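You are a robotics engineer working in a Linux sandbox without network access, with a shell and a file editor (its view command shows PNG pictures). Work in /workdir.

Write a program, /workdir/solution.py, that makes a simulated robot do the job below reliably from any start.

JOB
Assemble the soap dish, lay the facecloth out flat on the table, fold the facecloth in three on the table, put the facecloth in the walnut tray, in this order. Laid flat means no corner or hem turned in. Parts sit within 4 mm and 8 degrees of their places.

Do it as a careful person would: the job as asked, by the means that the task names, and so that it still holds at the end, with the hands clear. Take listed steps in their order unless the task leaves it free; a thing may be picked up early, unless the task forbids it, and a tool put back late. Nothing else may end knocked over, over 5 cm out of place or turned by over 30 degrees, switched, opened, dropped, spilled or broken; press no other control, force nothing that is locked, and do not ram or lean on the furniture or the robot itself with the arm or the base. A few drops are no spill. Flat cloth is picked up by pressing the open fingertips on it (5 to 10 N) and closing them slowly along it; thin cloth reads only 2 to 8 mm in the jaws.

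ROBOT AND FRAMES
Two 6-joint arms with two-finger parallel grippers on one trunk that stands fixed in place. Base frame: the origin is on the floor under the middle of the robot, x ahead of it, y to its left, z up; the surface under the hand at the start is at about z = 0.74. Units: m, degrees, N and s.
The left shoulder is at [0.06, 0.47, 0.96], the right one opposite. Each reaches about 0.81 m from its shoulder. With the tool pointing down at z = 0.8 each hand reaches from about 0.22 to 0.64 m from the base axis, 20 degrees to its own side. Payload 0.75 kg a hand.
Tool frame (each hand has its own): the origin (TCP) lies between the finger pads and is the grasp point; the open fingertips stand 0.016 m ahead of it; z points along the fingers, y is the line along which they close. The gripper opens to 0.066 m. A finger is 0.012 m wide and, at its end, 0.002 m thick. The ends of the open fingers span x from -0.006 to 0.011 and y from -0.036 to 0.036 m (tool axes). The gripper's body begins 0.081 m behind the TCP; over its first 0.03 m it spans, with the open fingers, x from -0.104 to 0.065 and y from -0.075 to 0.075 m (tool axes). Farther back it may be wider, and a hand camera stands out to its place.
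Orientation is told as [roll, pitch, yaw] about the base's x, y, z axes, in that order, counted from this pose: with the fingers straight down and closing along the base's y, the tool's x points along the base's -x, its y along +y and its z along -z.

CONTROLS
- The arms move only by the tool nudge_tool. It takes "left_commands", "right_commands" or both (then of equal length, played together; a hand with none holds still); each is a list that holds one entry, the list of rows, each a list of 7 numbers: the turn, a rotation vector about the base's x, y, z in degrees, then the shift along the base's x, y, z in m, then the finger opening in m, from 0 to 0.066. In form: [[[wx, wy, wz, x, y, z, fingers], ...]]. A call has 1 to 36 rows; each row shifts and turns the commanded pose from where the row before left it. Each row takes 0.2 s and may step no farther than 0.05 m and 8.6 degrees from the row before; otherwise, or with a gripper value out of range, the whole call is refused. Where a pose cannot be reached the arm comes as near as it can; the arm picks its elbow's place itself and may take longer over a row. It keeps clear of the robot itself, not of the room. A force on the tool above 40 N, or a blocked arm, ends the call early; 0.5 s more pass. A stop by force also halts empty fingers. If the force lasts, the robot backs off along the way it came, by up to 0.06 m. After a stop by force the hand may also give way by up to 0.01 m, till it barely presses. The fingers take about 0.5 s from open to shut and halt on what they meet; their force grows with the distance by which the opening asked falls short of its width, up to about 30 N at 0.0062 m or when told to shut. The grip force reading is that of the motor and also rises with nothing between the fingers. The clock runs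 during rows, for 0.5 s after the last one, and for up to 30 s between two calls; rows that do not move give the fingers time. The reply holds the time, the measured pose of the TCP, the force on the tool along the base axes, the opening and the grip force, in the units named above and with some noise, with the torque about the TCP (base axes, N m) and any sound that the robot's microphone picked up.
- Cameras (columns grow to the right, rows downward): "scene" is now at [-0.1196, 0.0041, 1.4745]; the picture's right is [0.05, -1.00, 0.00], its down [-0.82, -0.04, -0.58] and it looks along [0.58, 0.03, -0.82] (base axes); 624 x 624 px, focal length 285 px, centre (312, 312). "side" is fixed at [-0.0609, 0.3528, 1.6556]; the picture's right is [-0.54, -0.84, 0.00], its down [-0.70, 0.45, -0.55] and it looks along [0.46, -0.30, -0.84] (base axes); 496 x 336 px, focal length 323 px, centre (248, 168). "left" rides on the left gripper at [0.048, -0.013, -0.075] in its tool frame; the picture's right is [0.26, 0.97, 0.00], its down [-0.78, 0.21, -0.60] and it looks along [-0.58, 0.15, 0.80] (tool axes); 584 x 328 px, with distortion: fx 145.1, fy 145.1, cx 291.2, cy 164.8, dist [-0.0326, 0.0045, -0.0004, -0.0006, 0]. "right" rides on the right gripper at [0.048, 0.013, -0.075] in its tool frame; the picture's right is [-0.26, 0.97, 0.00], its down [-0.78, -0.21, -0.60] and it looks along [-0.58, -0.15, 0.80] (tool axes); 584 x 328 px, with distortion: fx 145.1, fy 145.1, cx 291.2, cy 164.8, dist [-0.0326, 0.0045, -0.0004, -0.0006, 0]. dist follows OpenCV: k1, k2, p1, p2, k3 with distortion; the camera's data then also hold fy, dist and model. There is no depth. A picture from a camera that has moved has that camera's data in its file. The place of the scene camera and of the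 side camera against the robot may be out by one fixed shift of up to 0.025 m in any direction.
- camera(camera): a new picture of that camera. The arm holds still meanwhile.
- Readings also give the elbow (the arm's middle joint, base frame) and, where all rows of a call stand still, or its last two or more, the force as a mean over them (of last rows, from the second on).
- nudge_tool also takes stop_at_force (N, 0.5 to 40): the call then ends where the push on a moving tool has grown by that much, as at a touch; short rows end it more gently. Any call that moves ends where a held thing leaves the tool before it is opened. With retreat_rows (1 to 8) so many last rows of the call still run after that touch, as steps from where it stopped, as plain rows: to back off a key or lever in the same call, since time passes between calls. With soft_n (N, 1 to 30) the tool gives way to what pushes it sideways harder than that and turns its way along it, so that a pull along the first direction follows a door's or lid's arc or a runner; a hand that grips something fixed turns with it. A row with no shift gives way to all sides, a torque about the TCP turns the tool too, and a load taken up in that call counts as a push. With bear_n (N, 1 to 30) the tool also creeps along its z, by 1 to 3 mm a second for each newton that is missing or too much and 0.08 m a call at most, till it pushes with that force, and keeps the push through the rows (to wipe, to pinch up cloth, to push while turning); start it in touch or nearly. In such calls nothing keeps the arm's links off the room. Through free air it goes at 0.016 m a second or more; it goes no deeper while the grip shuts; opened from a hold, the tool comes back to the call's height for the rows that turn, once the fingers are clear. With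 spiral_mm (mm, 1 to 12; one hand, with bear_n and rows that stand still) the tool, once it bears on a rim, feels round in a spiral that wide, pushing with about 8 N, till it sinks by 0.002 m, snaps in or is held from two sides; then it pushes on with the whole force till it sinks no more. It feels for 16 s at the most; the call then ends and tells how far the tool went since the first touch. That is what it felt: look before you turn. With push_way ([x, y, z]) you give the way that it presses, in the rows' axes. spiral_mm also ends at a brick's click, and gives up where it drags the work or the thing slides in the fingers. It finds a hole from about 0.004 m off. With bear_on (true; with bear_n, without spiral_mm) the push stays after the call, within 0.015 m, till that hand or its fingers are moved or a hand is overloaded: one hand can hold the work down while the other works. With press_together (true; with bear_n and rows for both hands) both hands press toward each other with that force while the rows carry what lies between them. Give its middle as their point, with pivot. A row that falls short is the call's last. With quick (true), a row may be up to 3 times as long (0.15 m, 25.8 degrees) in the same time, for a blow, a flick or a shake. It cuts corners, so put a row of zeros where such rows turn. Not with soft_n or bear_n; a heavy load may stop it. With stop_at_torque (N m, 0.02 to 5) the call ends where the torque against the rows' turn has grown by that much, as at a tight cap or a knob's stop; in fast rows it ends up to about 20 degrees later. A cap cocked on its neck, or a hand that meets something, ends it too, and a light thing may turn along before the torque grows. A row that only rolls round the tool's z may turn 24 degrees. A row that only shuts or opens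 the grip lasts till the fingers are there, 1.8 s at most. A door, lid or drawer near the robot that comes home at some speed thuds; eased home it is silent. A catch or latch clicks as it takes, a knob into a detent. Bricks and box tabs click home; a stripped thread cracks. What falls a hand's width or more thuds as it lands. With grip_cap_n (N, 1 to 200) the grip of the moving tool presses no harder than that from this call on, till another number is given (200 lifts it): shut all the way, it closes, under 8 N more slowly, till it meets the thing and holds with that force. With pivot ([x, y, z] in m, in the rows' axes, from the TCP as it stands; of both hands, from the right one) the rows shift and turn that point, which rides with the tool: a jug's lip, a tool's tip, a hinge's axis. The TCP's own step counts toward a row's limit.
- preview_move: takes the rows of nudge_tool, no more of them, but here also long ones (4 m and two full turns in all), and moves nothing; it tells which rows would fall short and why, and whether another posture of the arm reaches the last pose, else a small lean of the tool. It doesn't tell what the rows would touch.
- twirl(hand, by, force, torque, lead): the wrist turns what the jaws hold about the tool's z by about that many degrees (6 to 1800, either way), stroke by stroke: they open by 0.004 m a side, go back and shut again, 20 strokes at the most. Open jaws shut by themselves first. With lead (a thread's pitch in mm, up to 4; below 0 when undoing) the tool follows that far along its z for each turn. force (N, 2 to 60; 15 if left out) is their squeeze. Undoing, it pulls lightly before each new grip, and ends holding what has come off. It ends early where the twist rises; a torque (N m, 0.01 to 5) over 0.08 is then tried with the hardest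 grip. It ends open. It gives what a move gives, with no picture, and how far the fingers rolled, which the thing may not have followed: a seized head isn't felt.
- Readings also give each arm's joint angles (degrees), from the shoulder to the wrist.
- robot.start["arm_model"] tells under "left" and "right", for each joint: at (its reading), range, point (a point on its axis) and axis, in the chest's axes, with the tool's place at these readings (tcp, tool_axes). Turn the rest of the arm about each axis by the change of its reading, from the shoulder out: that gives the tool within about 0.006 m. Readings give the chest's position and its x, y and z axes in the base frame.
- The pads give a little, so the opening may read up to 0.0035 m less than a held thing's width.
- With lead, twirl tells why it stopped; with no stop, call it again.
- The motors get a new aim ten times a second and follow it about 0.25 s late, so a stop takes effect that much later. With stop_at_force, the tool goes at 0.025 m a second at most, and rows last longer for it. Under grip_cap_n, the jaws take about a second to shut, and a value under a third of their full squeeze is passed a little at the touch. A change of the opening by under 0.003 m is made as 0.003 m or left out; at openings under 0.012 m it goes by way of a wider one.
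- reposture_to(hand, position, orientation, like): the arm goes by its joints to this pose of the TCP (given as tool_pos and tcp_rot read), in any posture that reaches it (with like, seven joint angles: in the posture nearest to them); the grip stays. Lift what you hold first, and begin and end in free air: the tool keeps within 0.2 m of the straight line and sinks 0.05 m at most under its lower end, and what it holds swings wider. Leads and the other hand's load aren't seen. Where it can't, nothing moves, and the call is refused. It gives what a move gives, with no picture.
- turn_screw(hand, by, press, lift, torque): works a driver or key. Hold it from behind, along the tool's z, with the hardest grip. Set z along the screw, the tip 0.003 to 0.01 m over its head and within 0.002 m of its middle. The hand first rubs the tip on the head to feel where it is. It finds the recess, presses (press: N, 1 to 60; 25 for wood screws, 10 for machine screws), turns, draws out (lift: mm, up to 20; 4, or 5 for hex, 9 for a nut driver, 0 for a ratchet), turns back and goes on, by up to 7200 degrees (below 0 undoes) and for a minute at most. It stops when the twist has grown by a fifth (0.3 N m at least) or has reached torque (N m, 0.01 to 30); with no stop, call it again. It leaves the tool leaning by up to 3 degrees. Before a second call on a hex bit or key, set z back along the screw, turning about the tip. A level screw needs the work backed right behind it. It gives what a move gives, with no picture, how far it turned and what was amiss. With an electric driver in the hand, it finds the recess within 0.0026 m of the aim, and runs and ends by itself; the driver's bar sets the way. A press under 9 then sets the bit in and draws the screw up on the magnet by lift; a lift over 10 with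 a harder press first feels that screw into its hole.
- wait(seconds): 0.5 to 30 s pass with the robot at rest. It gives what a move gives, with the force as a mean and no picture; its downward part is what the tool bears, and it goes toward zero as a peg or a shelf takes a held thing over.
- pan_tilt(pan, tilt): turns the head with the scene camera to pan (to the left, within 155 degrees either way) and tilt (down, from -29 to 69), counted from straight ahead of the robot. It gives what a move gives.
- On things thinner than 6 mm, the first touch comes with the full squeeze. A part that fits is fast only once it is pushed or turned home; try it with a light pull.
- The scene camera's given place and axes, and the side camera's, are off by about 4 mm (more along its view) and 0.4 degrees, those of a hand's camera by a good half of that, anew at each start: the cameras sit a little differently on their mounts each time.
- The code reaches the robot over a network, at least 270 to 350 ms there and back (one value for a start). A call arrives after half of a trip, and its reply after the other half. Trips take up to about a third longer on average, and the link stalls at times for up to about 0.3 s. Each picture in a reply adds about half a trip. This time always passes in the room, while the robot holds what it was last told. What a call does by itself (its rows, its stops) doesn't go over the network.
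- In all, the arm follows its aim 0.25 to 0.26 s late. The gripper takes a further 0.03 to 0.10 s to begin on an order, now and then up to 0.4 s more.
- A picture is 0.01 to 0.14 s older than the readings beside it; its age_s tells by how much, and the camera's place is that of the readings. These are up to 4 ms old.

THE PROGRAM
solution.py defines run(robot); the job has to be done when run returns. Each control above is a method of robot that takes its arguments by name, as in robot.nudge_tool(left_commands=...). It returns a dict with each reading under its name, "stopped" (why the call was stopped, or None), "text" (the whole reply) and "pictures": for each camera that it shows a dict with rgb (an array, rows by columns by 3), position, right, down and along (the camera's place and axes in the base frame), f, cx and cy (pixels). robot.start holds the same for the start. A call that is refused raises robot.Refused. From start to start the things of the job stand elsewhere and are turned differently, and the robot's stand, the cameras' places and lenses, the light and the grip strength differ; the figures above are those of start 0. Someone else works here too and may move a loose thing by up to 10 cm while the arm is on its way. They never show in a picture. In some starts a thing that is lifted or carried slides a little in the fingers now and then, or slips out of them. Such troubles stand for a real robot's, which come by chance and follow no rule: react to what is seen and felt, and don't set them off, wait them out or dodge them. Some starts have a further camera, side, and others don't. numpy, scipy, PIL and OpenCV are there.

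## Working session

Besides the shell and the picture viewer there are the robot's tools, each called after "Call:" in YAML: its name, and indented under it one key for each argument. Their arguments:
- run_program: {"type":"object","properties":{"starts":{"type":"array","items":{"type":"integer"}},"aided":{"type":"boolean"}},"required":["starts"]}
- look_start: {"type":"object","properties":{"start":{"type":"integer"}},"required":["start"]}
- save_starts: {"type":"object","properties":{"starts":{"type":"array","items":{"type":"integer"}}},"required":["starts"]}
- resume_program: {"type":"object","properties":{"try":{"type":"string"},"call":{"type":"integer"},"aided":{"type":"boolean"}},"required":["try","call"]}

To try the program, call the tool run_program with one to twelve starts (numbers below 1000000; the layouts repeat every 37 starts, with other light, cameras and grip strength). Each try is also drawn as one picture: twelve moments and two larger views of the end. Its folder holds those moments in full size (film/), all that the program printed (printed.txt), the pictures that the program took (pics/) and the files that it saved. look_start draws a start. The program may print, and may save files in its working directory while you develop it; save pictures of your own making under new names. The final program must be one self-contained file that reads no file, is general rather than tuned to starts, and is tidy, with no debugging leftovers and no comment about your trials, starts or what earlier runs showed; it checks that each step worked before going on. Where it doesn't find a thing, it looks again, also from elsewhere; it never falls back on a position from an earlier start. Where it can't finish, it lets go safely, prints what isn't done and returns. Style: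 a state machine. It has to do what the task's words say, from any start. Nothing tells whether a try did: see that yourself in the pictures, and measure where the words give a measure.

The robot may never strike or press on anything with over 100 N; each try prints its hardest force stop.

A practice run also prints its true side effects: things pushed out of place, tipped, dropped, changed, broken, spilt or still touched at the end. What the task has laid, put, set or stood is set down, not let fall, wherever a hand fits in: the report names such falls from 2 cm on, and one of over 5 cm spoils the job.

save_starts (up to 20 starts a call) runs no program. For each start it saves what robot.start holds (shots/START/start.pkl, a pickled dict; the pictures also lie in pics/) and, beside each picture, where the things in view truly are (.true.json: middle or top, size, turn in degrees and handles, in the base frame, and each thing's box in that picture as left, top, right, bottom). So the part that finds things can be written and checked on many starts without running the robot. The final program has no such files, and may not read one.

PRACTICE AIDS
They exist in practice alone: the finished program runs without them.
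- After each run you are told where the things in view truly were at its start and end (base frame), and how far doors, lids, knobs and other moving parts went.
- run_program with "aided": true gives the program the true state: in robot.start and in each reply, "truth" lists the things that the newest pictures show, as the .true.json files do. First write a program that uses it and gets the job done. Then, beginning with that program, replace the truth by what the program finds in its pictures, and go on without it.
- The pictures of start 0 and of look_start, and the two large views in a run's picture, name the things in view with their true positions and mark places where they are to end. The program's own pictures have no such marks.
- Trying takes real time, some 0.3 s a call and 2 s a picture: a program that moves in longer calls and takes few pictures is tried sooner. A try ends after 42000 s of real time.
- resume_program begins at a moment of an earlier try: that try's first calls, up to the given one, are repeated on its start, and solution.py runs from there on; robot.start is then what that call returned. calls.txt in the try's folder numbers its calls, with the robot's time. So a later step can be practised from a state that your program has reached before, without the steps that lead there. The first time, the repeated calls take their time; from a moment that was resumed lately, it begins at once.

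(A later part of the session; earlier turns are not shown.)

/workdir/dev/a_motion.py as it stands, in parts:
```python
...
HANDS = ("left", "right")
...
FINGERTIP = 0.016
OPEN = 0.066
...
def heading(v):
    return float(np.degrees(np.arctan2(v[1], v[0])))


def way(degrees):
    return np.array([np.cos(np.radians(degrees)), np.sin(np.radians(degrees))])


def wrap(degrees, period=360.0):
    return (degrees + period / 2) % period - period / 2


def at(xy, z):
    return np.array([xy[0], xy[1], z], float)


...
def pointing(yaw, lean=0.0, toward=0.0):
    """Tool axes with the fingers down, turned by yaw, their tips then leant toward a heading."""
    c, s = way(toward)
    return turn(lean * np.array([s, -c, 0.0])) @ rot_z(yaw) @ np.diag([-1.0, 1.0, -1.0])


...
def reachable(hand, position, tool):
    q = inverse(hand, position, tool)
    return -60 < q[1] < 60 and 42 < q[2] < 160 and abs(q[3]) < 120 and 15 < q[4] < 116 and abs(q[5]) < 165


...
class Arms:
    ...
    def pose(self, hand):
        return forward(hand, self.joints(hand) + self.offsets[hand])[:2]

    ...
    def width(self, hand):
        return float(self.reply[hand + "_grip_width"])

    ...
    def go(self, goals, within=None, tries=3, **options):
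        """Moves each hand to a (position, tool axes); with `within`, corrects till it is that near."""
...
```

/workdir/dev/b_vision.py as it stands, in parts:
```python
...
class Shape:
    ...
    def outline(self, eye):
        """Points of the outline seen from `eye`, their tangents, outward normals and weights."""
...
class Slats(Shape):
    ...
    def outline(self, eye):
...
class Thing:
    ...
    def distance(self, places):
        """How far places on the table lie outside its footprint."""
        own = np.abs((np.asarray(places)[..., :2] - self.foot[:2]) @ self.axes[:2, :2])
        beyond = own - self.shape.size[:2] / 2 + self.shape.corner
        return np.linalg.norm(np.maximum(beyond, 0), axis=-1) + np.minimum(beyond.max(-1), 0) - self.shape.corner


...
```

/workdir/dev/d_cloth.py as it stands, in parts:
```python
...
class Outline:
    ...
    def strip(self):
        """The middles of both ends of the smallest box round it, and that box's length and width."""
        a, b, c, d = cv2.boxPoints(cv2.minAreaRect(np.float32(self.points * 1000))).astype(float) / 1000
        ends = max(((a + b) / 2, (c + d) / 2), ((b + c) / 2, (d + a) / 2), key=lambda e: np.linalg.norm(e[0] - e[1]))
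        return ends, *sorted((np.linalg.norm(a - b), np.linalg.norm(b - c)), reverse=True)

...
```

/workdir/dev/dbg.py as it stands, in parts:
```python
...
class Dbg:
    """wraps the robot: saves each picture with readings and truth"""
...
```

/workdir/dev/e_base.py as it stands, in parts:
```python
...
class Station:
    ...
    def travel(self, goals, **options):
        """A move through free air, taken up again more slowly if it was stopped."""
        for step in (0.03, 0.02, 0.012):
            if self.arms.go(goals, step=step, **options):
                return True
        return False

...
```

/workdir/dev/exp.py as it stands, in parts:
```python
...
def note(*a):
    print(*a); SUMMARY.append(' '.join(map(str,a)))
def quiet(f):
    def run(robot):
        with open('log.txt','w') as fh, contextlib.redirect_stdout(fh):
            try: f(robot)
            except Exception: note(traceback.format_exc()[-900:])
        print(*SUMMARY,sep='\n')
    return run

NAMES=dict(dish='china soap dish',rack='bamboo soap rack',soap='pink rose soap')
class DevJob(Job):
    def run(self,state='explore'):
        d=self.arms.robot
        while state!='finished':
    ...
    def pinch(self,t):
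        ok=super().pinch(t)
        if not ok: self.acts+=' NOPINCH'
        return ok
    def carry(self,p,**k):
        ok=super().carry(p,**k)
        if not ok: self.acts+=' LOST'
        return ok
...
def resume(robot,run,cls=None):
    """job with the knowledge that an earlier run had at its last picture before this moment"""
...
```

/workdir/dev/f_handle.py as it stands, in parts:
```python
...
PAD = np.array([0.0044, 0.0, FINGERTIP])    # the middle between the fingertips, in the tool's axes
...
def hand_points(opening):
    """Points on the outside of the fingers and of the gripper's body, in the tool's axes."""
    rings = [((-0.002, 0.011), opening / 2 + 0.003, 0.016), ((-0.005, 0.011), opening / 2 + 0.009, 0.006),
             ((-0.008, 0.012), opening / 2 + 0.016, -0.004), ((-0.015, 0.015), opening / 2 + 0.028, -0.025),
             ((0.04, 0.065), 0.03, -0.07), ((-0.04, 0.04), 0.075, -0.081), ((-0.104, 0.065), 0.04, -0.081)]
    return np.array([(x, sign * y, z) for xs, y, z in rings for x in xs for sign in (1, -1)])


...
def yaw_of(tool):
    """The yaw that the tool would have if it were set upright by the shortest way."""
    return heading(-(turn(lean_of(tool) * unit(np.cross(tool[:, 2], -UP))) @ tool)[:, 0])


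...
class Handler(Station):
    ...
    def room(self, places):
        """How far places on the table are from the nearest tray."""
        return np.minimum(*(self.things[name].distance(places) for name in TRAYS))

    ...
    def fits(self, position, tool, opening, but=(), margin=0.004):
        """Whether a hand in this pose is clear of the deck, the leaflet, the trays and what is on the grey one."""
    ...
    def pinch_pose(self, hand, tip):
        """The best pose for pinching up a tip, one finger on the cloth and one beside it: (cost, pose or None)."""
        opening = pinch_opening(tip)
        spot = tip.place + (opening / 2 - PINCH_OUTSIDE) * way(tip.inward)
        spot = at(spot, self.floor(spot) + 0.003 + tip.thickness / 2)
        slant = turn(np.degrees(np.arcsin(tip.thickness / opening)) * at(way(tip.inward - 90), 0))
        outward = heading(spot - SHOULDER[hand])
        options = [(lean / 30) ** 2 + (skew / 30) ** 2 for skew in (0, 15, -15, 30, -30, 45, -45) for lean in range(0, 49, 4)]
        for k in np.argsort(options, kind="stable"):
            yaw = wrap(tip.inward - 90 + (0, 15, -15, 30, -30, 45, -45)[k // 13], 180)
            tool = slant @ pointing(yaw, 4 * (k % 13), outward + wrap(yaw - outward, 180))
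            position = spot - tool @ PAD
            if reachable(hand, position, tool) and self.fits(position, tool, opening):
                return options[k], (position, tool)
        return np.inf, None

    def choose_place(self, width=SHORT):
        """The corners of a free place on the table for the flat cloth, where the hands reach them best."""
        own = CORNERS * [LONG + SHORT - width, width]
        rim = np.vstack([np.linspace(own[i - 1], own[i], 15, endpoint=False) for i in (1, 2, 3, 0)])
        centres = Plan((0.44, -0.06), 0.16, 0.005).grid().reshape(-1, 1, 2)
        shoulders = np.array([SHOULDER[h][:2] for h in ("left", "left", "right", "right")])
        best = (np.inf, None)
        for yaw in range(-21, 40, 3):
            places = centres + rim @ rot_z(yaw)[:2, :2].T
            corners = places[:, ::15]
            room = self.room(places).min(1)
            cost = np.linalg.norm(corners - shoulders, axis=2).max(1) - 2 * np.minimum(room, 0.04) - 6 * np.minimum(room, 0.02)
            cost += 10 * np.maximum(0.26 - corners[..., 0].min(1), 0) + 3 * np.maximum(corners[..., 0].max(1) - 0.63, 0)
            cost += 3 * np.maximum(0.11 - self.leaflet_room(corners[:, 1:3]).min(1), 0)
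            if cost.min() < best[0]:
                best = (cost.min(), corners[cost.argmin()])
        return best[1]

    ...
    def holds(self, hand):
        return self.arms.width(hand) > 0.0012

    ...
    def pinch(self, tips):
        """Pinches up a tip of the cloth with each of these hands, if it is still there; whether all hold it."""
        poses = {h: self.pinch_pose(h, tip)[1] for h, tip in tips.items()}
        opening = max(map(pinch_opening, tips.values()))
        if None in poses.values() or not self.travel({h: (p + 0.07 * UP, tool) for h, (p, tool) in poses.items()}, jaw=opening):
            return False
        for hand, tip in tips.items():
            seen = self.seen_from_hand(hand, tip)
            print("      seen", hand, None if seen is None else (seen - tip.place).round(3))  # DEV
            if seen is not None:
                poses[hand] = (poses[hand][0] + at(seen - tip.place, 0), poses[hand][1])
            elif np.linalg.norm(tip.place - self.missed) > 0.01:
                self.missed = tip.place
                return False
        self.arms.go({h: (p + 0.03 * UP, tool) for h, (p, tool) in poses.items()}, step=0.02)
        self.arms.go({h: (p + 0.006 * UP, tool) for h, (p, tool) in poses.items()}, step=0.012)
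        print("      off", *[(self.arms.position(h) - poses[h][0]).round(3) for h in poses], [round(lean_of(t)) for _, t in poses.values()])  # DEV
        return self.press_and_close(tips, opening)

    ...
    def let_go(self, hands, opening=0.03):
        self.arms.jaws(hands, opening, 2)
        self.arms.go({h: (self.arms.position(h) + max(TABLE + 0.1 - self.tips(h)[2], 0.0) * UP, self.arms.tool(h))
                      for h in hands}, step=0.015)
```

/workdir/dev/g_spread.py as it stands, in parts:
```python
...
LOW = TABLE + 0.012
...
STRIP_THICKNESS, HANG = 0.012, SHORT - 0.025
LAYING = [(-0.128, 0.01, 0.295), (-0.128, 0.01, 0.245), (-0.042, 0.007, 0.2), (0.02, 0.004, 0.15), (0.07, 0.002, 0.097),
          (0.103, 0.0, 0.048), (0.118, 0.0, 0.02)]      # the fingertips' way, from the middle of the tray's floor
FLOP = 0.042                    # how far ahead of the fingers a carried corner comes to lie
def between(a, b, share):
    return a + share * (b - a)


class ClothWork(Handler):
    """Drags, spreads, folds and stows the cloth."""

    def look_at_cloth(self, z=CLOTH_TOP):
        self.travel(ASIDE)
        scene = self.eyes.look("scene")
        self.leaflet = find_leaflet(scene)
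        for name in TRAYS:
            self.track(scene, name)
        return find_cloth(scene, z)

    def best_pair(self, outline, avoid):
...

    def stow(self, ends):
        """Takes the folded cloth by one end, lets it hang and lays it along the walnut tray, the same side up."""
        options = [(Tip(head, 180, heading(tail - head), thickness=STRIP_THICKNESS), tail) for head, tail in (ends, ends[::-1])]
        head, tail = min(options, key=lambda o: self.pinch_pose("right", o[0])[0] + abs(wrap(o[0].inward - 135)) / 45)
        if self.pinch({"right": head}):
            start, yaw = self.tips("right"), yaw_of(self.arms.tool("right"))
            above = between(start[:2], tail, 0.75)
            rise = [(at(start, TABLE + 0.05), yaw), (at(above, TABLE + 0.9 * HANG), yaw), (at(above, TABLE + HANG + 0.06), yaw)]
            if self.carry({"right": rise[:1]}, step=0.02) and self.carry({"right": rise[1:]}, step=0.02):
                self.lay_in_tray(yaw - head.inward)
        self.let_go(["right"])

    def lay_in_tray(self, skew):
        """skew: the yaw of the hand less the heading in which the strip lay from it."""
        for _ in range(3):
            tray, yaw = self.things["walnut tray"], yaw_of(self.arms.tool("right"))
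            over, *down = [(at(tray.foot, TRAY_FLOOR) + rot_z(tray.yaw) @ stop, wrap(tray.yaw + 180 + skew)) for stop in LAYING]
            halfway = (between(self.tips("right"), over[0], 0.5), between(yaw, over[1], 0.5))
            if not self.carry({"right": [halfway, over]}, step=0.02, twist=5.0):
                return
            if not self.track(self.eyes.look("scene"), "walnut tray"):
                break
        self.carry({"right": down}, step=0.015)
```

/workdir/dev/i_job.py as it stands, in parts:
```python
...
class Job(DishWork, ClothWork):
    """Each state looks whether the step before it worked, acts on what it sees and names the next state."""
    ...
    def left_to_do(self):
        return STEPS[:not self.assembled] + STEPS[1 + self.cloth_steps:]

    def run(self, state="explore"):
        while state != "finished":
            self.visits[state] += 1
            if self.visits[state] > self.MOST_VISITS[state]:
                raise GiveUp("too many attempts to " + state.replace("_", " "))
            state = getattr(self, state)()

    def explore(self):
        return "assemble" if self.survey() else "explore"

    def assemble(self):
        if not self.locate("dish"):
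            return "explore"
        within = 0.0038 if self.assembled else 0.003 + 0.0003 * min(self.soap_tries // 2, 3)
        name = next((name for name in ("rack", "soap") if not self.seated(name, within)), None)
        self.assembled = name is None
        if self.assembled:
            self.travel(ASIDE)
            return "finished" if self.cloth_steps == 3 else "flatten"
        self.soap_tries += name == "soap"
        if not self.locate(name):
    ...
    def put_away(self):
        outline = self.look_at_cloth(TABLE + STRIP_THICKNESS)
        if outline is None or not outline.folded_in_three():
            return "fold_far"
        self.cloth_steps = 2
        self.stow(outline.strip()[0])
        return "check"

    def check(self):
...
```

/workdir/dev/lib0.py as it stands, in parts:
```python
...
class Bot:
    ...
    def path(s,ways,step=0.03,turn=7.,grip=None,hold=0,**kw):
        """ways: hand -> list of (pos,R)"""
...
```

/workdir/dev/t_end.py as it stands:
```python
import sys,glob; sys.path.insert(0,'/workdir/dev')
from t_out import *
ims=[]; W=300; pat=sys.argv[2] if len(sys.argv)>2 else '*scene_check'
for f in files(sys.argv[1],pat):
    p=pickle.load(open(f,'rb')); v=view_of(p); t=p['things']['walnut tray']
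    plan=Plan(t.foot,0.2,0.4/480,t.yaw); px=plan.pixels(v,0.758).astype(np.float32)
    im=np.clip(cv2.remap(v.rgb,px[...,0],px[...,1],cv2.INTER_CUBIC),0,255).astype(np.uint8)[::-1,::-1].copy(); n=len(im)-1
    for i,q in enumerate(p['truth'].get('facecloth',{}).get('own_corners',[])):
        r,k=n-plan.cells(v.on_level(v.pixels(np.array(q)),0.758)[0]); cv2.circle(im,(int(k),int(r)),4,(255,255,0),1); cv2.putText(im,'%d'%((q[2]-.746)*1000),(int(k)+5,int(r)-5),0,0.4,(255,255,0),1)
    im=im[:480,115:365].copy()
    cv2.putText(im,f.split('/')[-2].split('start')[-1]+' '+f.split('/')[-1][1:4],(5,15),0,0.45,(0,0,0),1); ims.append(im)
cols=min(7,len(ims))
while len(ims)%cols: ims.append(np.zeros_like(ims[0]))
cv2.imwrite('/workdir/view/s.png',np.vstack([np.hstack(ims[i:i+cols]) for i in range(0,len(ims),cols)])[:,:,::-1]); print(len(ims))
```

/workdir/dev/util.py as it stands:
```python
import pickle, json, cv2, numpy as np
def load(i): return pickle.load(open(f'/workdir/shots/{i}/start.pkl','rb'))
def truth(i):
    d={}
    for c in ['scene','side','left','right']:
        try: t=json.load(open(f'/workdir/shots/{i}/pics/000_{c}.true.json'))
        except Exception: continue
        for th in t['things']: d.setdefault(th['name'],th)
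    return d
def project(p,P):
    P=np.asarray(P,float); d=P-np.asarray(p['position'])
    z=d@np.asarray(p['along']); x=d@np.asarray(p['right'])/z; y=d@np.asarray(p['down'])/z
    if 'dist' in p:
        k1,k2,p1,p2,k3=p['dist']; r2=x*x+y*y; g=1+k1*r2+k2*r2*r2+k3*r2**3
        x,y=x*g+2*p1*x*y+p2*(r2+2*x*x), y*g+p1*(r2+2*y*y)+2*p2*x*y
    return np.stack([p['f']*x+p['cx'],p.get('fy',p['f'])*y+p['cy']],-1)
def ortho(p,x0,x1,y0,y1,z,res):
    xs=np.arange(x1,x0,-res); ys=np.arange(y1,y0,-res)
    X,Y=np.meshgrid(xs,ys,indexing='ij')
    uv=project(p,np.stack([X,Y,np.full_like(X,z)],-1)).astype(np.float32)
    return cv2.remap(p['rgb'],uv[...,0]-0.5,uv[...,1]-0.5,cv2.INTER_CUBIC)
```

Call:
resume_program:
  try: "033_start13"
  call: 151
  aided: true

```text
start 13: the program ran to its end; ended at 395 s after 17 calls; force stops 0; side effects: none; picture: runs/038_start13/film.png
truly, at the start (base frame, m): china soap dish middle [0.295, 0.114, 0.755], turned 5.0 degrees; bamboo soap rack middle [0.287, 0.214, 0.756], turned 5.0 degrees; pink rose soap middle [0.279, 0.302, 0.758], turned 5.0 degrees; facecloth middle [0.582, 0.212, 0.757], its own corners [[0.692, 0.181, 0.747], [0.6, 0.258, 0.743], [0.561, 0.345, 0.768], [0.486, 0.093, 0.744]], 36% lying open; table top [0.588, -0.229, 0.74], turned 90.0 degrees; walnut tray top [0.424, -0.421, 0.746], turned 89.0 degrees; grey soap tray middle [0.287, 0.202, 0.746], turned -85.0 degrees; walnut tray middle [0.424, -0.421, 0.753], turned -91.0 degrees
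truly, at the end (base frame, m): china soap dish middle [0.295, 0.111, 0.755], turned 5.0 degrees; bamboo soap rack middle [0.294, 0.11, 0.762], turned 5.0 degrees; pink rose soap middle [0.294, 0.11, 0.785], turned 5.0 degrees; facecloth middle [0.436, -0.423, 0.755], its own corners [[0.574, -0.389, 0.755], [0.299, -0.373, 0.757], [0.297, -0.475, 0.765], [0.569, -0.486, 0.759]], 36% lying open; table top [0.588, -0.229, 0.74], turned 90.0 degrees; walnut tray top [0.424, -0.421, 0.746], turned 89.0 degrees; walnut tray middle [0.424, -0.421, 0.753], turned -91.0 degrees
open 0.36 a0.39 box 0.301 0.133 fill 0.88 in -0.007 
seen right [0.001 0.004] held [0.0104] carried None [0.0093] [0.007 0.0 carried None [0.009] [ 0.002  0. carried None [0.009] [-0.001 -0. carried None [0.009] [-0.005 -0.
```

Call:
resume_program:
  try: "033_start12"
  call: 154
  aided: true

```text
start 12: the program ran to its end; ended at 409 s after 17 calls; force stops 0; side effects: none; picture: runs/039_start12/film.png
truly, at the start (base frame, m): china soap dish middle [0.285, 0.244, 0.755], turned -5.0 degrees; bamboo soap rack middle [0.294, 0.344, 0.756], turned -5.0 degrees; pink rose soap middle [0.301, 0.432, 0.758], turned -5.0 degrees; facecloth middle [0.553, 0.287, 0.757], its own corners [[0.647, 0.232, 0.746], [0.579, 0.329, 0.743], [0.599, 0.366, 0.759], [0.474, 0.187, 0.743]], 36% lying open; table top [0.588, -0.129, 0.74], turned 90.0 degrees; walnut tray top [0.427, -0.375, 0.746], turned 99.0 degrees; grey soap tray middle [0.293, 0.332, 0.746], turned -95.0 degrees
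truly, at the end (base frame, m): china soap dish middle [0.285, 0.243, 0.755], turned -5.0 degrees; bamboo soap rack middle [0.285, 0.242, 0.762], turned -5.0 degrees; pink rose soap middle [0.284, 0.242, 0.785], turned -4.0 degrees; facecloth middle [0.443, -0.377, 0.755], its own corners [[0.572, -0.316, 0.756], [0.301, -0.349, 0.758], [0.313, -0.452, 0.763], [0.582, -0.418, 0.768]], 37% lying open; table top [0.588, -0.129, 0.74], turned 90.0 degrees; walnut tray top [0.427, -0.375, 0.746], turned 99.0 degrees
open 0.37 a0.42 box 0.299 0.133 fill 0.94 in -0.003 
seen right [0.001 0.001] held [0.0109] carried None [0.0099] [0.005 0.0 carried None [0.0094] [ 0.005  0 carried None [0.0088] [-0.003 -0 carried None [0.0092] [-0.004 -0
```

Call:
resume_program:
  try: "033_start9"
  call: 147
  aided: true

```text
start 9: the program ran to its end; ended at 379 s after 17 calls; force stops 0; side effects: none; picture: runs/040_start9/film.png
truly, at the start (base frame, m): china soap dish middle [0.308, 0.2, 0.755], turned 5.0 degrees; bamboo soap rack middle [0.299, 0.299, 0.756], turned 5.0 degrees; pink rose soap middle [0.292, 0.387, 0.758], turned 5.0 degrees; facecloth middle [0.532, 0.285, 0.758], its own corners [[0.641, 0.263, 0.743], [0.541, 0.331, 0.743], [0.549, 0.347, 0.762], [0.436, 0.159, 0.744]], 35% lying open; table top [0.588, -0.128, 0.74], turned 90.0 degrees; walnut tray top [0.382, -0.323, 0.746], turned 95.0 degrees; grey soap tray middle [0.3, 0.287, 0.746], turned -85.0 degrees; walnut tray middle [0.382, -0.323, 0.753], turned -85.0 degrees
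truly, at the end (base frame, m): china soap dish middle [0.308, 0.196, 0.755], turned 5.0 degrees; bamboo soap rack middle [0.308, 0.197, 0.762], turned 6.0 degrees; pink rose soap middle [0.307, 0.197, 0.785], turned 6.0 degrees; facecloth middle [0.336, -0.306, 0.762], its own corners [[0.519, -0.364, 0.749], [0.249, -0.387, 0.753], [0.249, -0.181, 0.743], [0.321, -0.329, 0.748]], 40% lying open; table top [0.588, -0.128, 0.74], turned 90.0 degrees; walnut tray top [0.382, -0.323, 0.746], turned 95.0 degrees
open 0.4 a0.39 box 0.287 0.208 fill 0.59 in 0.063 
seen right [0.001 0.006] held [0.0052] carried None [0.0048] [0.003 0.0 carried None [0.0045] [ 0.004  0 carried None [0.0029] [-0.003 -0 carried None [0.0029] [-0.005 -0
```

```bash
cd /workdir; ls runs | tail -4; python3 dev/t_end.py $(ls runs | tail -4 | cut -c1-3 | paste -sd,)
```

```text
037_start14
038_start13
039_start12
040_start9
4
```

View /workdir/view/s.png

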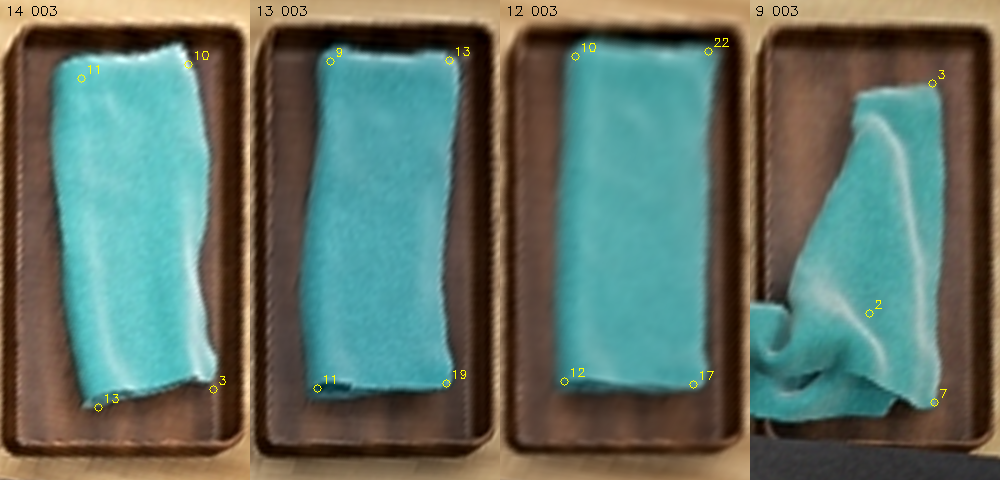

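```bash
cd /workdir; cat runs/040_start9/log.txt | cut -c1-200 | head -12; python3 dev/sheet.py 040,039 '00[0-2]*' 3; python3 - <<'E'
import sys,glob; sys.path.insert(0,'/workdir/dev')
from exp import *
for r in ('040_start9','039_start12','038_start13','037_start14'):
    p=pickle.load(open(glob.glob('/workdir/runs/%s/p001*'%r)[0],'rb'))
    q=p['reading']; print(r,q['right_tool_pos'],q['right_tcp_rot'],p['offsets']['right'].round(1),p['truth']['facecloth']['own_corners'])
E
```

```text
   open 0.33 a0.34 box 0.283 0.114 fill 0.94 [[0.381, -0.192, 0.763], [0.381, 0.075, 0.767], [0.481, 0.072, 0.749], [0.474, -0.197, 0.759]]
      seen right [0.001 0.006]
      off [0.    0.002 0.01 ] [24]
      held [0.0052]
      carried None [0.0048] [0.003 0.004 0.007]
      carried None [0.0045] [ 0.004  0.006 -0.011]
      carried None [0.0029] [-0.003 -0.     0.017]
      carried None [0.0029] [-0.005 -0.003 -0.006]
   open 0.4 a0.39 box 0.287 0.208 fill 0.59 in 0.063 [[0.519, -0.364, 0.749], [0.249, -0.387, 0.753], [0.249, -0.181, 0.743], [0.321, -0.329, 0.748]]
open 0.4 a0.39 box 0.287 0.208 fill 0.59 in 0.063 
seen right [0.001 0.006] held [0.0052] carried None [0.0048] [0.003 0.0 carried None [0.0045] [ 0.004  0 carried None [0.0029] [-0.003 -0 carried None [0.0029] [-0.005 -0
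['/workdir/runs/040_start9', '/workdir/runs/039_start12'] 6
040_start9 [0.4209, -0.1884, 0.8346] [11.5, -21.1, -36.9] [ 0.4  0.1  0.  -0.1  0.7 -0.6] [[0.381, -0.192, 0.763], [0.381, 0.075, 0.767], [0.481, 0.072, 0.749], [0.474, -0.197, 0.759]]
039_start12 [0.4143, -0.1186, 0.8282] [12.2, -0.4, -6.5] [-0.4 -0.3  0.3  0.5  1.4 -2.6] [[0.458, -0.127, 0.749], [0.469, 0.139, 0.764], [0.368, 0.144, 0.753], [0.356, -0.12, 0.769]]
038_start13 [0.4277, -0.2458, 0.831] [11.9, -0.9, 0.4] [-0.1 -0.3  0.6  0.8 -0.2  3. ] [[0.471, -0.253, 0.75], [0.479, 0.017, 0.76], [0.384, 0.023, 0.767], [0.371, -0.248, 0.759]]
037_start14 [0.4522, -0.2411, 0.8318] [12.8, 2.9, -2.1] [ 1.6  0.4 -0.3 -2.1 -1.8 -1.8] [[0.49, -0.243, 0.751], [0.487, 0.024, 0.749], [0.38, 0.019, 0.765], [0.395, -0.25, 0.749]]
```

View /workdir/view/s.png

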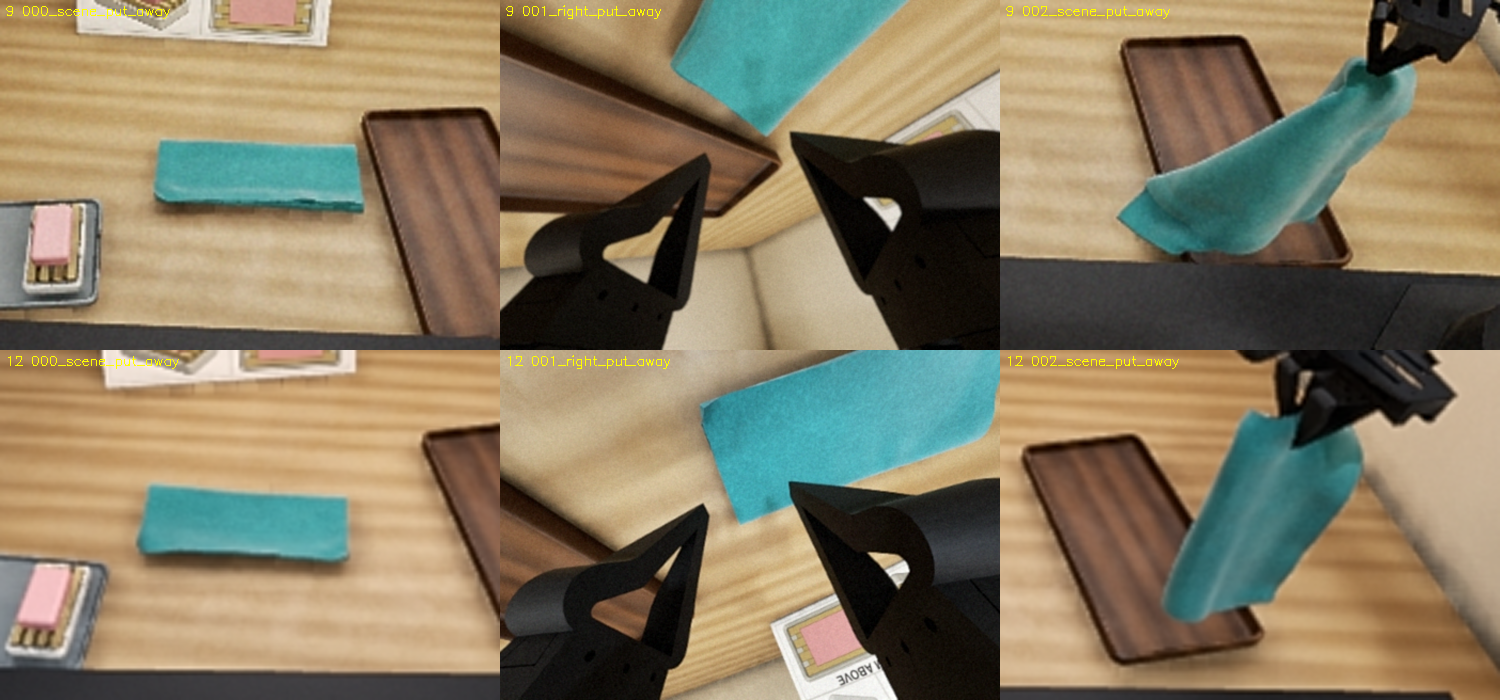

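```bash
cd /workdir; python3 - <<'E'
p='/workdir/dev/f_handle.py'; s=open(p).read()
s=s.replace("((-0.008, 0.012), opening / 2 + 0.016, -0.004), ((-0.015, 0.015), opening / 2 + 0.028, -0.025),\n             ",
            "((-0.008, 0.012), opening / 2 + 0.016, -0.004), ((-0.011, 0.013), opening / 2 + 0.02, -0.011),\n             ((-0.015, 0.015), opening / 2 + 0.028, -0.025),\n             ")
a=s.index("        options = [(lean / 30)"); b=s.index("    def choose_place")
s=s[:a]+'''        skews = (0,) if tip.thickness else (0, 15, -15, 30, -30, 45, -45)
        for cost, skew, lean in sorted(((k / 30) ** 2 + (n / 30) ** 2, k, n) for k in skews for n in range(0, 49, 4)):
            yaw = wrap(tip.inward - 90 + skew, 180)
            tool = slant @ pointing(yaw, lean, outward + wrap(yaw - outward, 180))
            position = spot - tool @ PAD
            if reachable(hand, position, tool) and self.fits(position, tool, opening):
                return cost, (position, tool)
        return np.inf, None

'''+s[b:]
s=s.replace("room = self.room(places).min(1)\n","room = np.minimum(self.room(places), self.things[\"walnut tray\"].distance(places) - 0.015).min(1)\n")
s=s.replace('''            elif np.linalg.norm(tip.place - self.missed)''','''            elif np.linalg.norm(tip.place - self.missed)''')
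open(p,'w').write(s)

p='/workdir/dev/g_spread.py'; s=open(p).read()
a=s.index("    def stow(self"); b=s.index("    def lay_in_tray")
s=s[:a]+'''    def stow(self, ends):
        """Takes the folded cloth by one end, lets it hang and lays it along the walnut tray, the same side up.

        If the tray leaves the fingers no room, it draws the cloth away from it instead. False if it can do neither."""
        tips = sorted((Tip(head, 180, heading(tail - head), thickness=STRIP_THICKNESS) for head, tail in (ends, ends[::-1])),
                      key=lambda tip: abs(wrap(tip.inward - 135)))
        near_tray = self.things["walnut tray"].distance(between(*ends, 0.5)) < 0.05
        for head in tips if near_tray else tips[:1]:
            if self.pinch_pose("right", head)[1] is not None:
                if self.pinch({"right": head}) and self.has_all_layers():
                    self.lift_and_lay(head)
                self.let_go(["right"])
                return True
        if near_tray or self.pinch_pose("left", tips[1])[1] is None:
            return False
        if self.pinch({"left": tips[1]}):
            start, yaw = self.tips("left")[:2], yaw_of(self.arms.tool("left"))
            self.carry({"left": [(at(start - run * way(tips[1].inward), LOW + 0.005), yaw) for run in (0.005, 0.04)]}, step=0.01)
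        self.let_go(["left"])
        return True

    def has_all_layers(self):
        """Whether the right hand's grip is as thick as the folded cloth; after each thin one it asks for less."""
        enough = self.arms.width("right") > 0.008 - 0.0012 * self.thin_grips
        self.thin_grips += not enough
        return enough

    def lift_and_lay(self, head):
        start, yaw = self.tips("right"), yaw_of(self.arms.tool("right"))
        above = start[:2] + 0.75 * HANG * way(head.inward)
        rise = [(at(start, TABLE + 0.05), yaw), (at(above, TABLE + 0.9 * HANG), yaw), (at(above, TABLE + HANG + 0.06), yaw)]
        if self.carry({"right": rise}, step=0.02):
            self.lay_in_tray(yaw - head.inward)

'''+s[b:]
s=s.replace('''    """Drags, spreads, folds and stows the cloth."""
''','''    """Drags, spreads, folds and stows the cloth."""
    thin_grips = 0
''')
s=s.replace("""[(-0.128, 0.01, 0.295), (-0.128, 0.01, 0.245), (-0.042, 0.007, 0.2), (0.02, 0.004, 0.15), (0.07, 0.002, 0.097),
          (0.103, 0.0, 0.048), (0.118, 0.0, 0.02)]""","""[(-0.128, 0.01, 0.29), (-0.128, 0.01, 0.243), (-0.046, 0.008, 0.198), (0.012, 0.006, 0.148), (0.06, 0.005, 0.096),
          (0.092, 0.004, 0.048), (0.107, 0.004, 0.02)]""")
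open(p,'w').write(s)

p='/workdir/dev/i_job.py'; s=open(p).read()
s=s.replace('''        self.cloth_steps = 2
        self.stow(outline.strip()[0])
        return "check"
''','''        self.cloth_steps = 2
        return "check" if self.stow(outline.strip()[0]) else "flatten"
''')
s=s.replace('''            self.stow(outline.strip()[0])
            return "check"
''','''            return "check" if self.stow(outline.strip()[0]) else "flatten"
''')
s=s.replace('''            state = getattr(self, state)()
''','''            try:
                state = getattr(self, state)()
            except self.arms.robot.Refused as refusal:
                print("A move was refused:", refusal)
                self.free_hands()

    def free_hands(self):
        """Sets down whatever a hand still holds and takes both hands away."""
        for hand in HANDS:
            if self.arms.jaw[hand] == 0 and self.holds(hand):
                position, tool = self.arms.pose(hand)
                self.arms.go({hand: (at(position, LOW + FINGERTIP), tool)}, step=0.012, free=False, stop_at_force=12)
        self.let_go(HANDS, OPEN)
        self.travel(ASIDE)
''')
s+='''

def run(robot):
    job = Job(robot)
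    try:
        job.run()
        print("The job is done.")
    except GiveUp as reason:
        job.free_hands()
        print("Stopped: %s. Not done: %s." % (reason, "; ".join(job.left_to_do())))
'''
open(p,'w').write(s)
E
cat > dev/join.py <<'E'
import glob,re,sys
out='''"""Assembles the soap dish, lays the facecloth flat, folds it in three and puts it in the walnut tray."""
'''
for f in sorted(glob.glob('/workdir/dev/[a-i]_*.py')):
    lines=[l for l in open(f).read().split('\n') if not l.endswith('# JOIN') and not l.endswith('# DEV')]
    out+='\n'.join(lines).strip('\n')+'\n\n\n'
out=re.sub(r'\n{4,}','\n\n\n',out).rstrip('\n')+'\n'
open(sys.argv[1] if len(sys.argv)>1 else '/workdir/solution.py','w').write(out); compile(out,'s','exec'); print(len(out.split('\n')),'lines')
E
cat > dev/x_full.py <<'E'
import sys; sys.path.insert(0,'/workdir/dev')
from exp import *
@quiet
def run(robot):
    d=Dbg(robot); s=DevJob(d)
    d.extra=lambda:dict(mounts=s.eyes.mounts,given=s.eyes.given_mounts,offsets=s.arms.offsets,things=dict(s.things),friction=s.arms.friction)
    s.run()
E
grep -n -B3 -A3 "# DEV" dev/a_motion.py | sed -n 1,60p; python3 dev/join.py /tmp/j.py; python3 -m pyflakes /tmp/j.py 2>&1 | head
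cat > solution.py <<'E'
import sys; sys.path.insert(0,'/workdir/dev')
from exp import *
@quiet
def run(robot):
    d,s=resume(robot,'033'); s.assembled=True; s.assemble=lambda:'finished'
    s.run('put_away')
    sys.stdout.flush(); note(*[l.strip()[:32] for l in open('log.txt') if 'held' in l or 'seen' in l])
E
```

```text
20-FRICTION_FALLING = np.array([0.2, 2.6, 1.85, 0.05, 0.25, 0.02])
21-
22-
23:LOG = []  # DEV
24-
25-
26-def unit(v):
--
171-            rows[h] = steps
172-        rows = self.within_limits(rows, ease)
173-        rows = {h: [list(s) + [self.jaw[h] if jaw is None else jaw] for s in r] for h, r in rows.items()}
174:        before = {h: (self.joints(h), self.torques(h)) for h in paths}  # DEV
175-        done = self.send(rows, **options)
176-        if settle:
177-            self.wait(0.5)
178:        for h in paths:  # DEV
179:            LOG.append(dict(hand=h, q0=before[h][0], t0=before[h][1], q1=self.joints(h), t1=self.torques(h), goal=inverse(h, *poses[h][-1]) - self.offsets[h], run=runs[h], settle=settle, rise=self.friction[h][1].copy(), fall=self.friction[h][-1].copy(), width=self.width(h)))  # DEV
180-        if done and free:
181-            for h in paths:
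182-                torques = self.torques(h)
1580 lines
python3.13: No module named pyflakes
```

Call:
resume_program:
  try: "033_start9"
  call: 147
  aided: true

```text
start 9: the program ran to its end; ended at 401 s after 27 calls; force stops 0; side effects: none; picture: runs/041_start9/film.png
truly, at the start (base frame, m): china soap dish middle [0.308, 0.2, 0.755], turned 5.0 degrees; bamboo soap rack middle [0.299, 0.299, 0.756], turned 5.0 degrees; pink rose soap middle [0.292, 0.387, 0.758], turned 5.0 degrees; facecloth middle [0.532, 0.285, 0.758], its own corners [[0.641, 0.263, 0.743], [0.541, 0.331, 0.743], [0.549, 0.347, 0.762], [0.436, 0.159, 0.744]], 35% lying open; table top [0.588, -0.128, 0.74], turned 90.0 degrees; walnut tray top [0.382, -0.323, 0.746], turned 95.0 degrees; grey soap tray middle [0.3, 0.287, 0.746], turned -85.0 degrees; walnut tray middle [0.382, -0.323, 0.753], turned -85.0 degrees
truly, at the end (base frame, m): china soap dish middle [0.308, 0.196, 0.755], turned 5.0 degrees; bamboo soap rack middle [0.308, 0.197, 0.762], turned 6.0 degrees; pink rose soap middle [0.307, 0.197, 0.785], turned 6.0 degrees; facecloth middle [0.383, -0.315, 0.755], its own corners [[0.522, -0.361, 0.768], [0.248, -0.373, 0.765], [0.242, -0.283, 0.756], [0.516, -0.266, 0.76]], 34% lying open; table top [0.588, -0.128, 0.74], turned 90.0 degrees; walnut tray top [0.382, -0.323, 0.746], turned 95.0 degrees
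put_away p0 c11 open 0.33 a0.34 box 0.283 0.114 fill 0.94
check p2 c25 open 0.34 a0.34 box 0.281 0.113 fill 0.95 in 0.357
check p5 c27 open 0.34 a0.38 box 0.296 0.120 fill 0.96 in -0.018
assemble p6 c27 
seen left [-0.001 -0.001] held [0.0109] seen right [0.001 0.001] held [0.0092]
```

```bash
cd /workdir && ls dev && wc -l dev/[a-i]_*.py && cat dev/join.py && cat dev/x_full.py && cat dev/exp.py
```

```text
__pycache__
a_motion.py
b_vision.py
c_eyes.py
d_cloth.py
dbg.py
e_base.py
exp.py
f_handle.py
g_spread.py
h_dish.py
i_job.py
join.py
lib0.py
poses.pkl
sheet.py
summary.txt
t_cal.py
t_col.py
t_end.py
t_find.py
t_finger.py
t_finger2.py
t_fit.py
t_heap.py
t_leaf.py
t_out.py
t_place.py
t_plan.py
t_rack.py
t_search.py
t_shape.py
t_soap.py
t_things.py
t_x.py
util.py
x_dish.py
x_full.py
x_tour.py
  227 dev/a_motion.py
  383 dev/b_vision.py
  117 dev/c_eyes.py
  111 dev/d_cloth.py
   89 dev/e_base.py
  163 dev/f_handle.py
  171 dev/g_spread.py
  205 dev/h_dish.py
  138 dev/i_job.py
 1604 total
import glob,re,sys
out='''"""Assembles the soap dish, lays the facecloth flat, folds it in three and puts it in the walnut tray."""
'''
for f in sorted(glob.glob('/workdir/dev/[a-i]_*.py')):
    lines=[l for l in open(f).read().split('\n') if not l.endswith('# JOIN') and not l.endswith('# DEV')]
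    out+='\n'.join(lines).strip('\n')+'\n\n\n'
out=re.sub(r'\n{4,}','\n\n\n',out).rstrip('\n')+'\n'
open(sys.argv[1] if len(sys.argv)>1 else '/workdir/solution.py','w').write(out); compile(out,'s','exec'); print(len(out.split('\n')),'lines')
import sys; sys.path.insert(0,'/workdir/dev')
from exp import *
@quiet
def run(robot):
    d=Dbg(robot); s=DevJob(d)
    d.extra=lambda:dict(mounts=s.eyes.mounts,given=s.eyes.given_mounts,offsets=s.arms.offsets,things=dict(s.things),friction=s.arms.friction)
    s.run()
import sys,os,time; sys.path.insert(0,'/workdir/dev')
from i_job import *
from dbg import *
from util import load
def start_no(): return int(os.getcwd().split('start')[-1].split('_')[0])
def begin(robot,cls=Station,fresh=False):
    """station with calibration, from the cache where there is one"""
    d=Dbg(robot); n=start_no(); f='/workdir/cal/%d.pkl'%n
    if os.path.exists(f) and not fresh:
        c=pickle.load(open(f,'rb'))
        real=d.start
        d.start=dict(real); d.start['pictures']=c['pictures']
        s=cls(d); s.arms.offsets=c['offsets']; s.arms.friction=c['friction']; s.eyes.mounts=c['mounts']; s.eyes.given_mounts=c['given']; s.things=c['things']
    else:
        s=cls(d); print('survey',Station.survey(s) or Station.survey(s),list(s.things))
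        pickle.dump(dict(pictures={k:robot.start['pictures'][k] for k in MOUNT_SPREAD},offsets=s.arms.offsets,friction=s.arms.friction,mounts=s.eyes.mounts,given=s.eyes.given_mounts,things=s.things),open(f,'wb'))
    d.extra=lambda:dict(mounts=s.eyes.mounts,given=s.eyes.given_mounts,offsets=s.arms.offsets,things=dict(s.things))
    return d,s
def view_of(p):
    """calibrated view from a saved picture"""
    class A: offsets=p['offsets']
    e=Eyes.__new__(Eyes); e.arms=A; e.mounts=p['mounts']; e.given_mounts=p['given']
    return e.view(p['cam'],p)
import contextlib, traceback
SUMMARY=[]
def note(*a):
    print(*a); SUMMARY.append(' '.join(map(str,a)))
def quiet(f):
    def run(robot):
        with open('log.txt','w') as fh, contextlib.redirect_stdout(fh):
            try: f(robot)
            except Exception: note(traceback.format_exc()[-900:])
        print(*SUMMARY,sep='\n')
    return run

NAMES=dict(dish='china soap dish',rack='bamboo soap rack',soap='pink rose soap')
class DevJob(Job):
    def run(self,state='explore'):
        d=self.arms.robot
        while state!='finished':
            self.visits[state]+=1
            if self.visits[state]>self.MOST_VISITS[state]: raise GiveUp(state)
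            d.tag=state; self.info=''; print('==',state,'pic',d.n,'call',d.calls,'t',self.arms.reply['t'])
            n=d.n; self.acts=''; nxt=getattr(self,state)()
            note('%s p%d c%d %s%s'%(state,n,d.calls,self.info,self.acts)); state=nxt
    def look_at_cloth(self,z=CLOTH_TOP):
        o=super().look_at_cloth(z); d=self.arms.robot; c=d.truth.get('facecloth',{})
        if o is not None:
            r=o.rectangle(0); _,l,w=o.strip()
            self.info='open %s a%.2f '%(c.get('lies_open'),o.area/.0896)+(str((sides(r)*1000).round().astype(int))+' d%.1f'%max(t.doubt() for t in r) if r and o.area>.04 else 'box %.3f %.3f fill %.2f'%(l,w,o.area/l/w))
            if d.tag=='check': self.info+=' in %.3f'%self.things['walnut tray'].distance(o.points).max()
            print('  ',self.info,c.get('own_corners'))
        return o
    def spread(self,p): self.acts+=' spread'; return super().spread(p)
    def drag(self,h,*a): self.acts+=' drag '+h; return super().drag(h,*a)
    def put(self,n): self.acts+=' put '+n; return super().put(n)
    def pinch(self,t):
        ok=super().pinch(t)
        if not ok: self.acts+=' NOPINCH'
        return ok
    def carry(self,p,**k):
        ok=super().carry(p,**k)
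        if not ok: self.acts+=' LOST'
        return ok
    def track(self,v,n):
        ok=super().track(v,n)
        if ok: self.acts+=' MOVED '+n
        return ok
def resume(robot,run,cls=None):
    """job with the knowledge that an earlier run had at its last picture before this moment"""
    import glob
    cls=cls or DevJob
    d=Dbg(robot); s=cls.__new__(cls)
    ps=[pickle.load(open(f,'rb')) for f in sorted(glob.glob('/workdir/runs/%s_start%d/p*.pkl'%(run,start_no())))]
    ps=[p for p in ps if p['reading']['t']<=robot.start['t']+1e-3] or ps[:1]; p=ps[-1]
    init=Eyes.__init__; Eyes.__init__=lambda e,arms:setattr(e,'arms',arms)
    s.__init__(d); Eyes.__init__=init
    s.eyes.mounts=p['mounts']; s.eyes.given_mounts=p['given']; s.arms.offsets=p['offsets']; s.arms.friction=p['friction']; s.things=p['things']
    d.truth=dict(p['truth'])
    d.extra=lambda:dict(mounts=s.eyes.mounts,given=s.eyes.given_mounts,offsets=s.arms.offsets,things=dict(s.things),friction=s.arms.friction)
    return d,s
```

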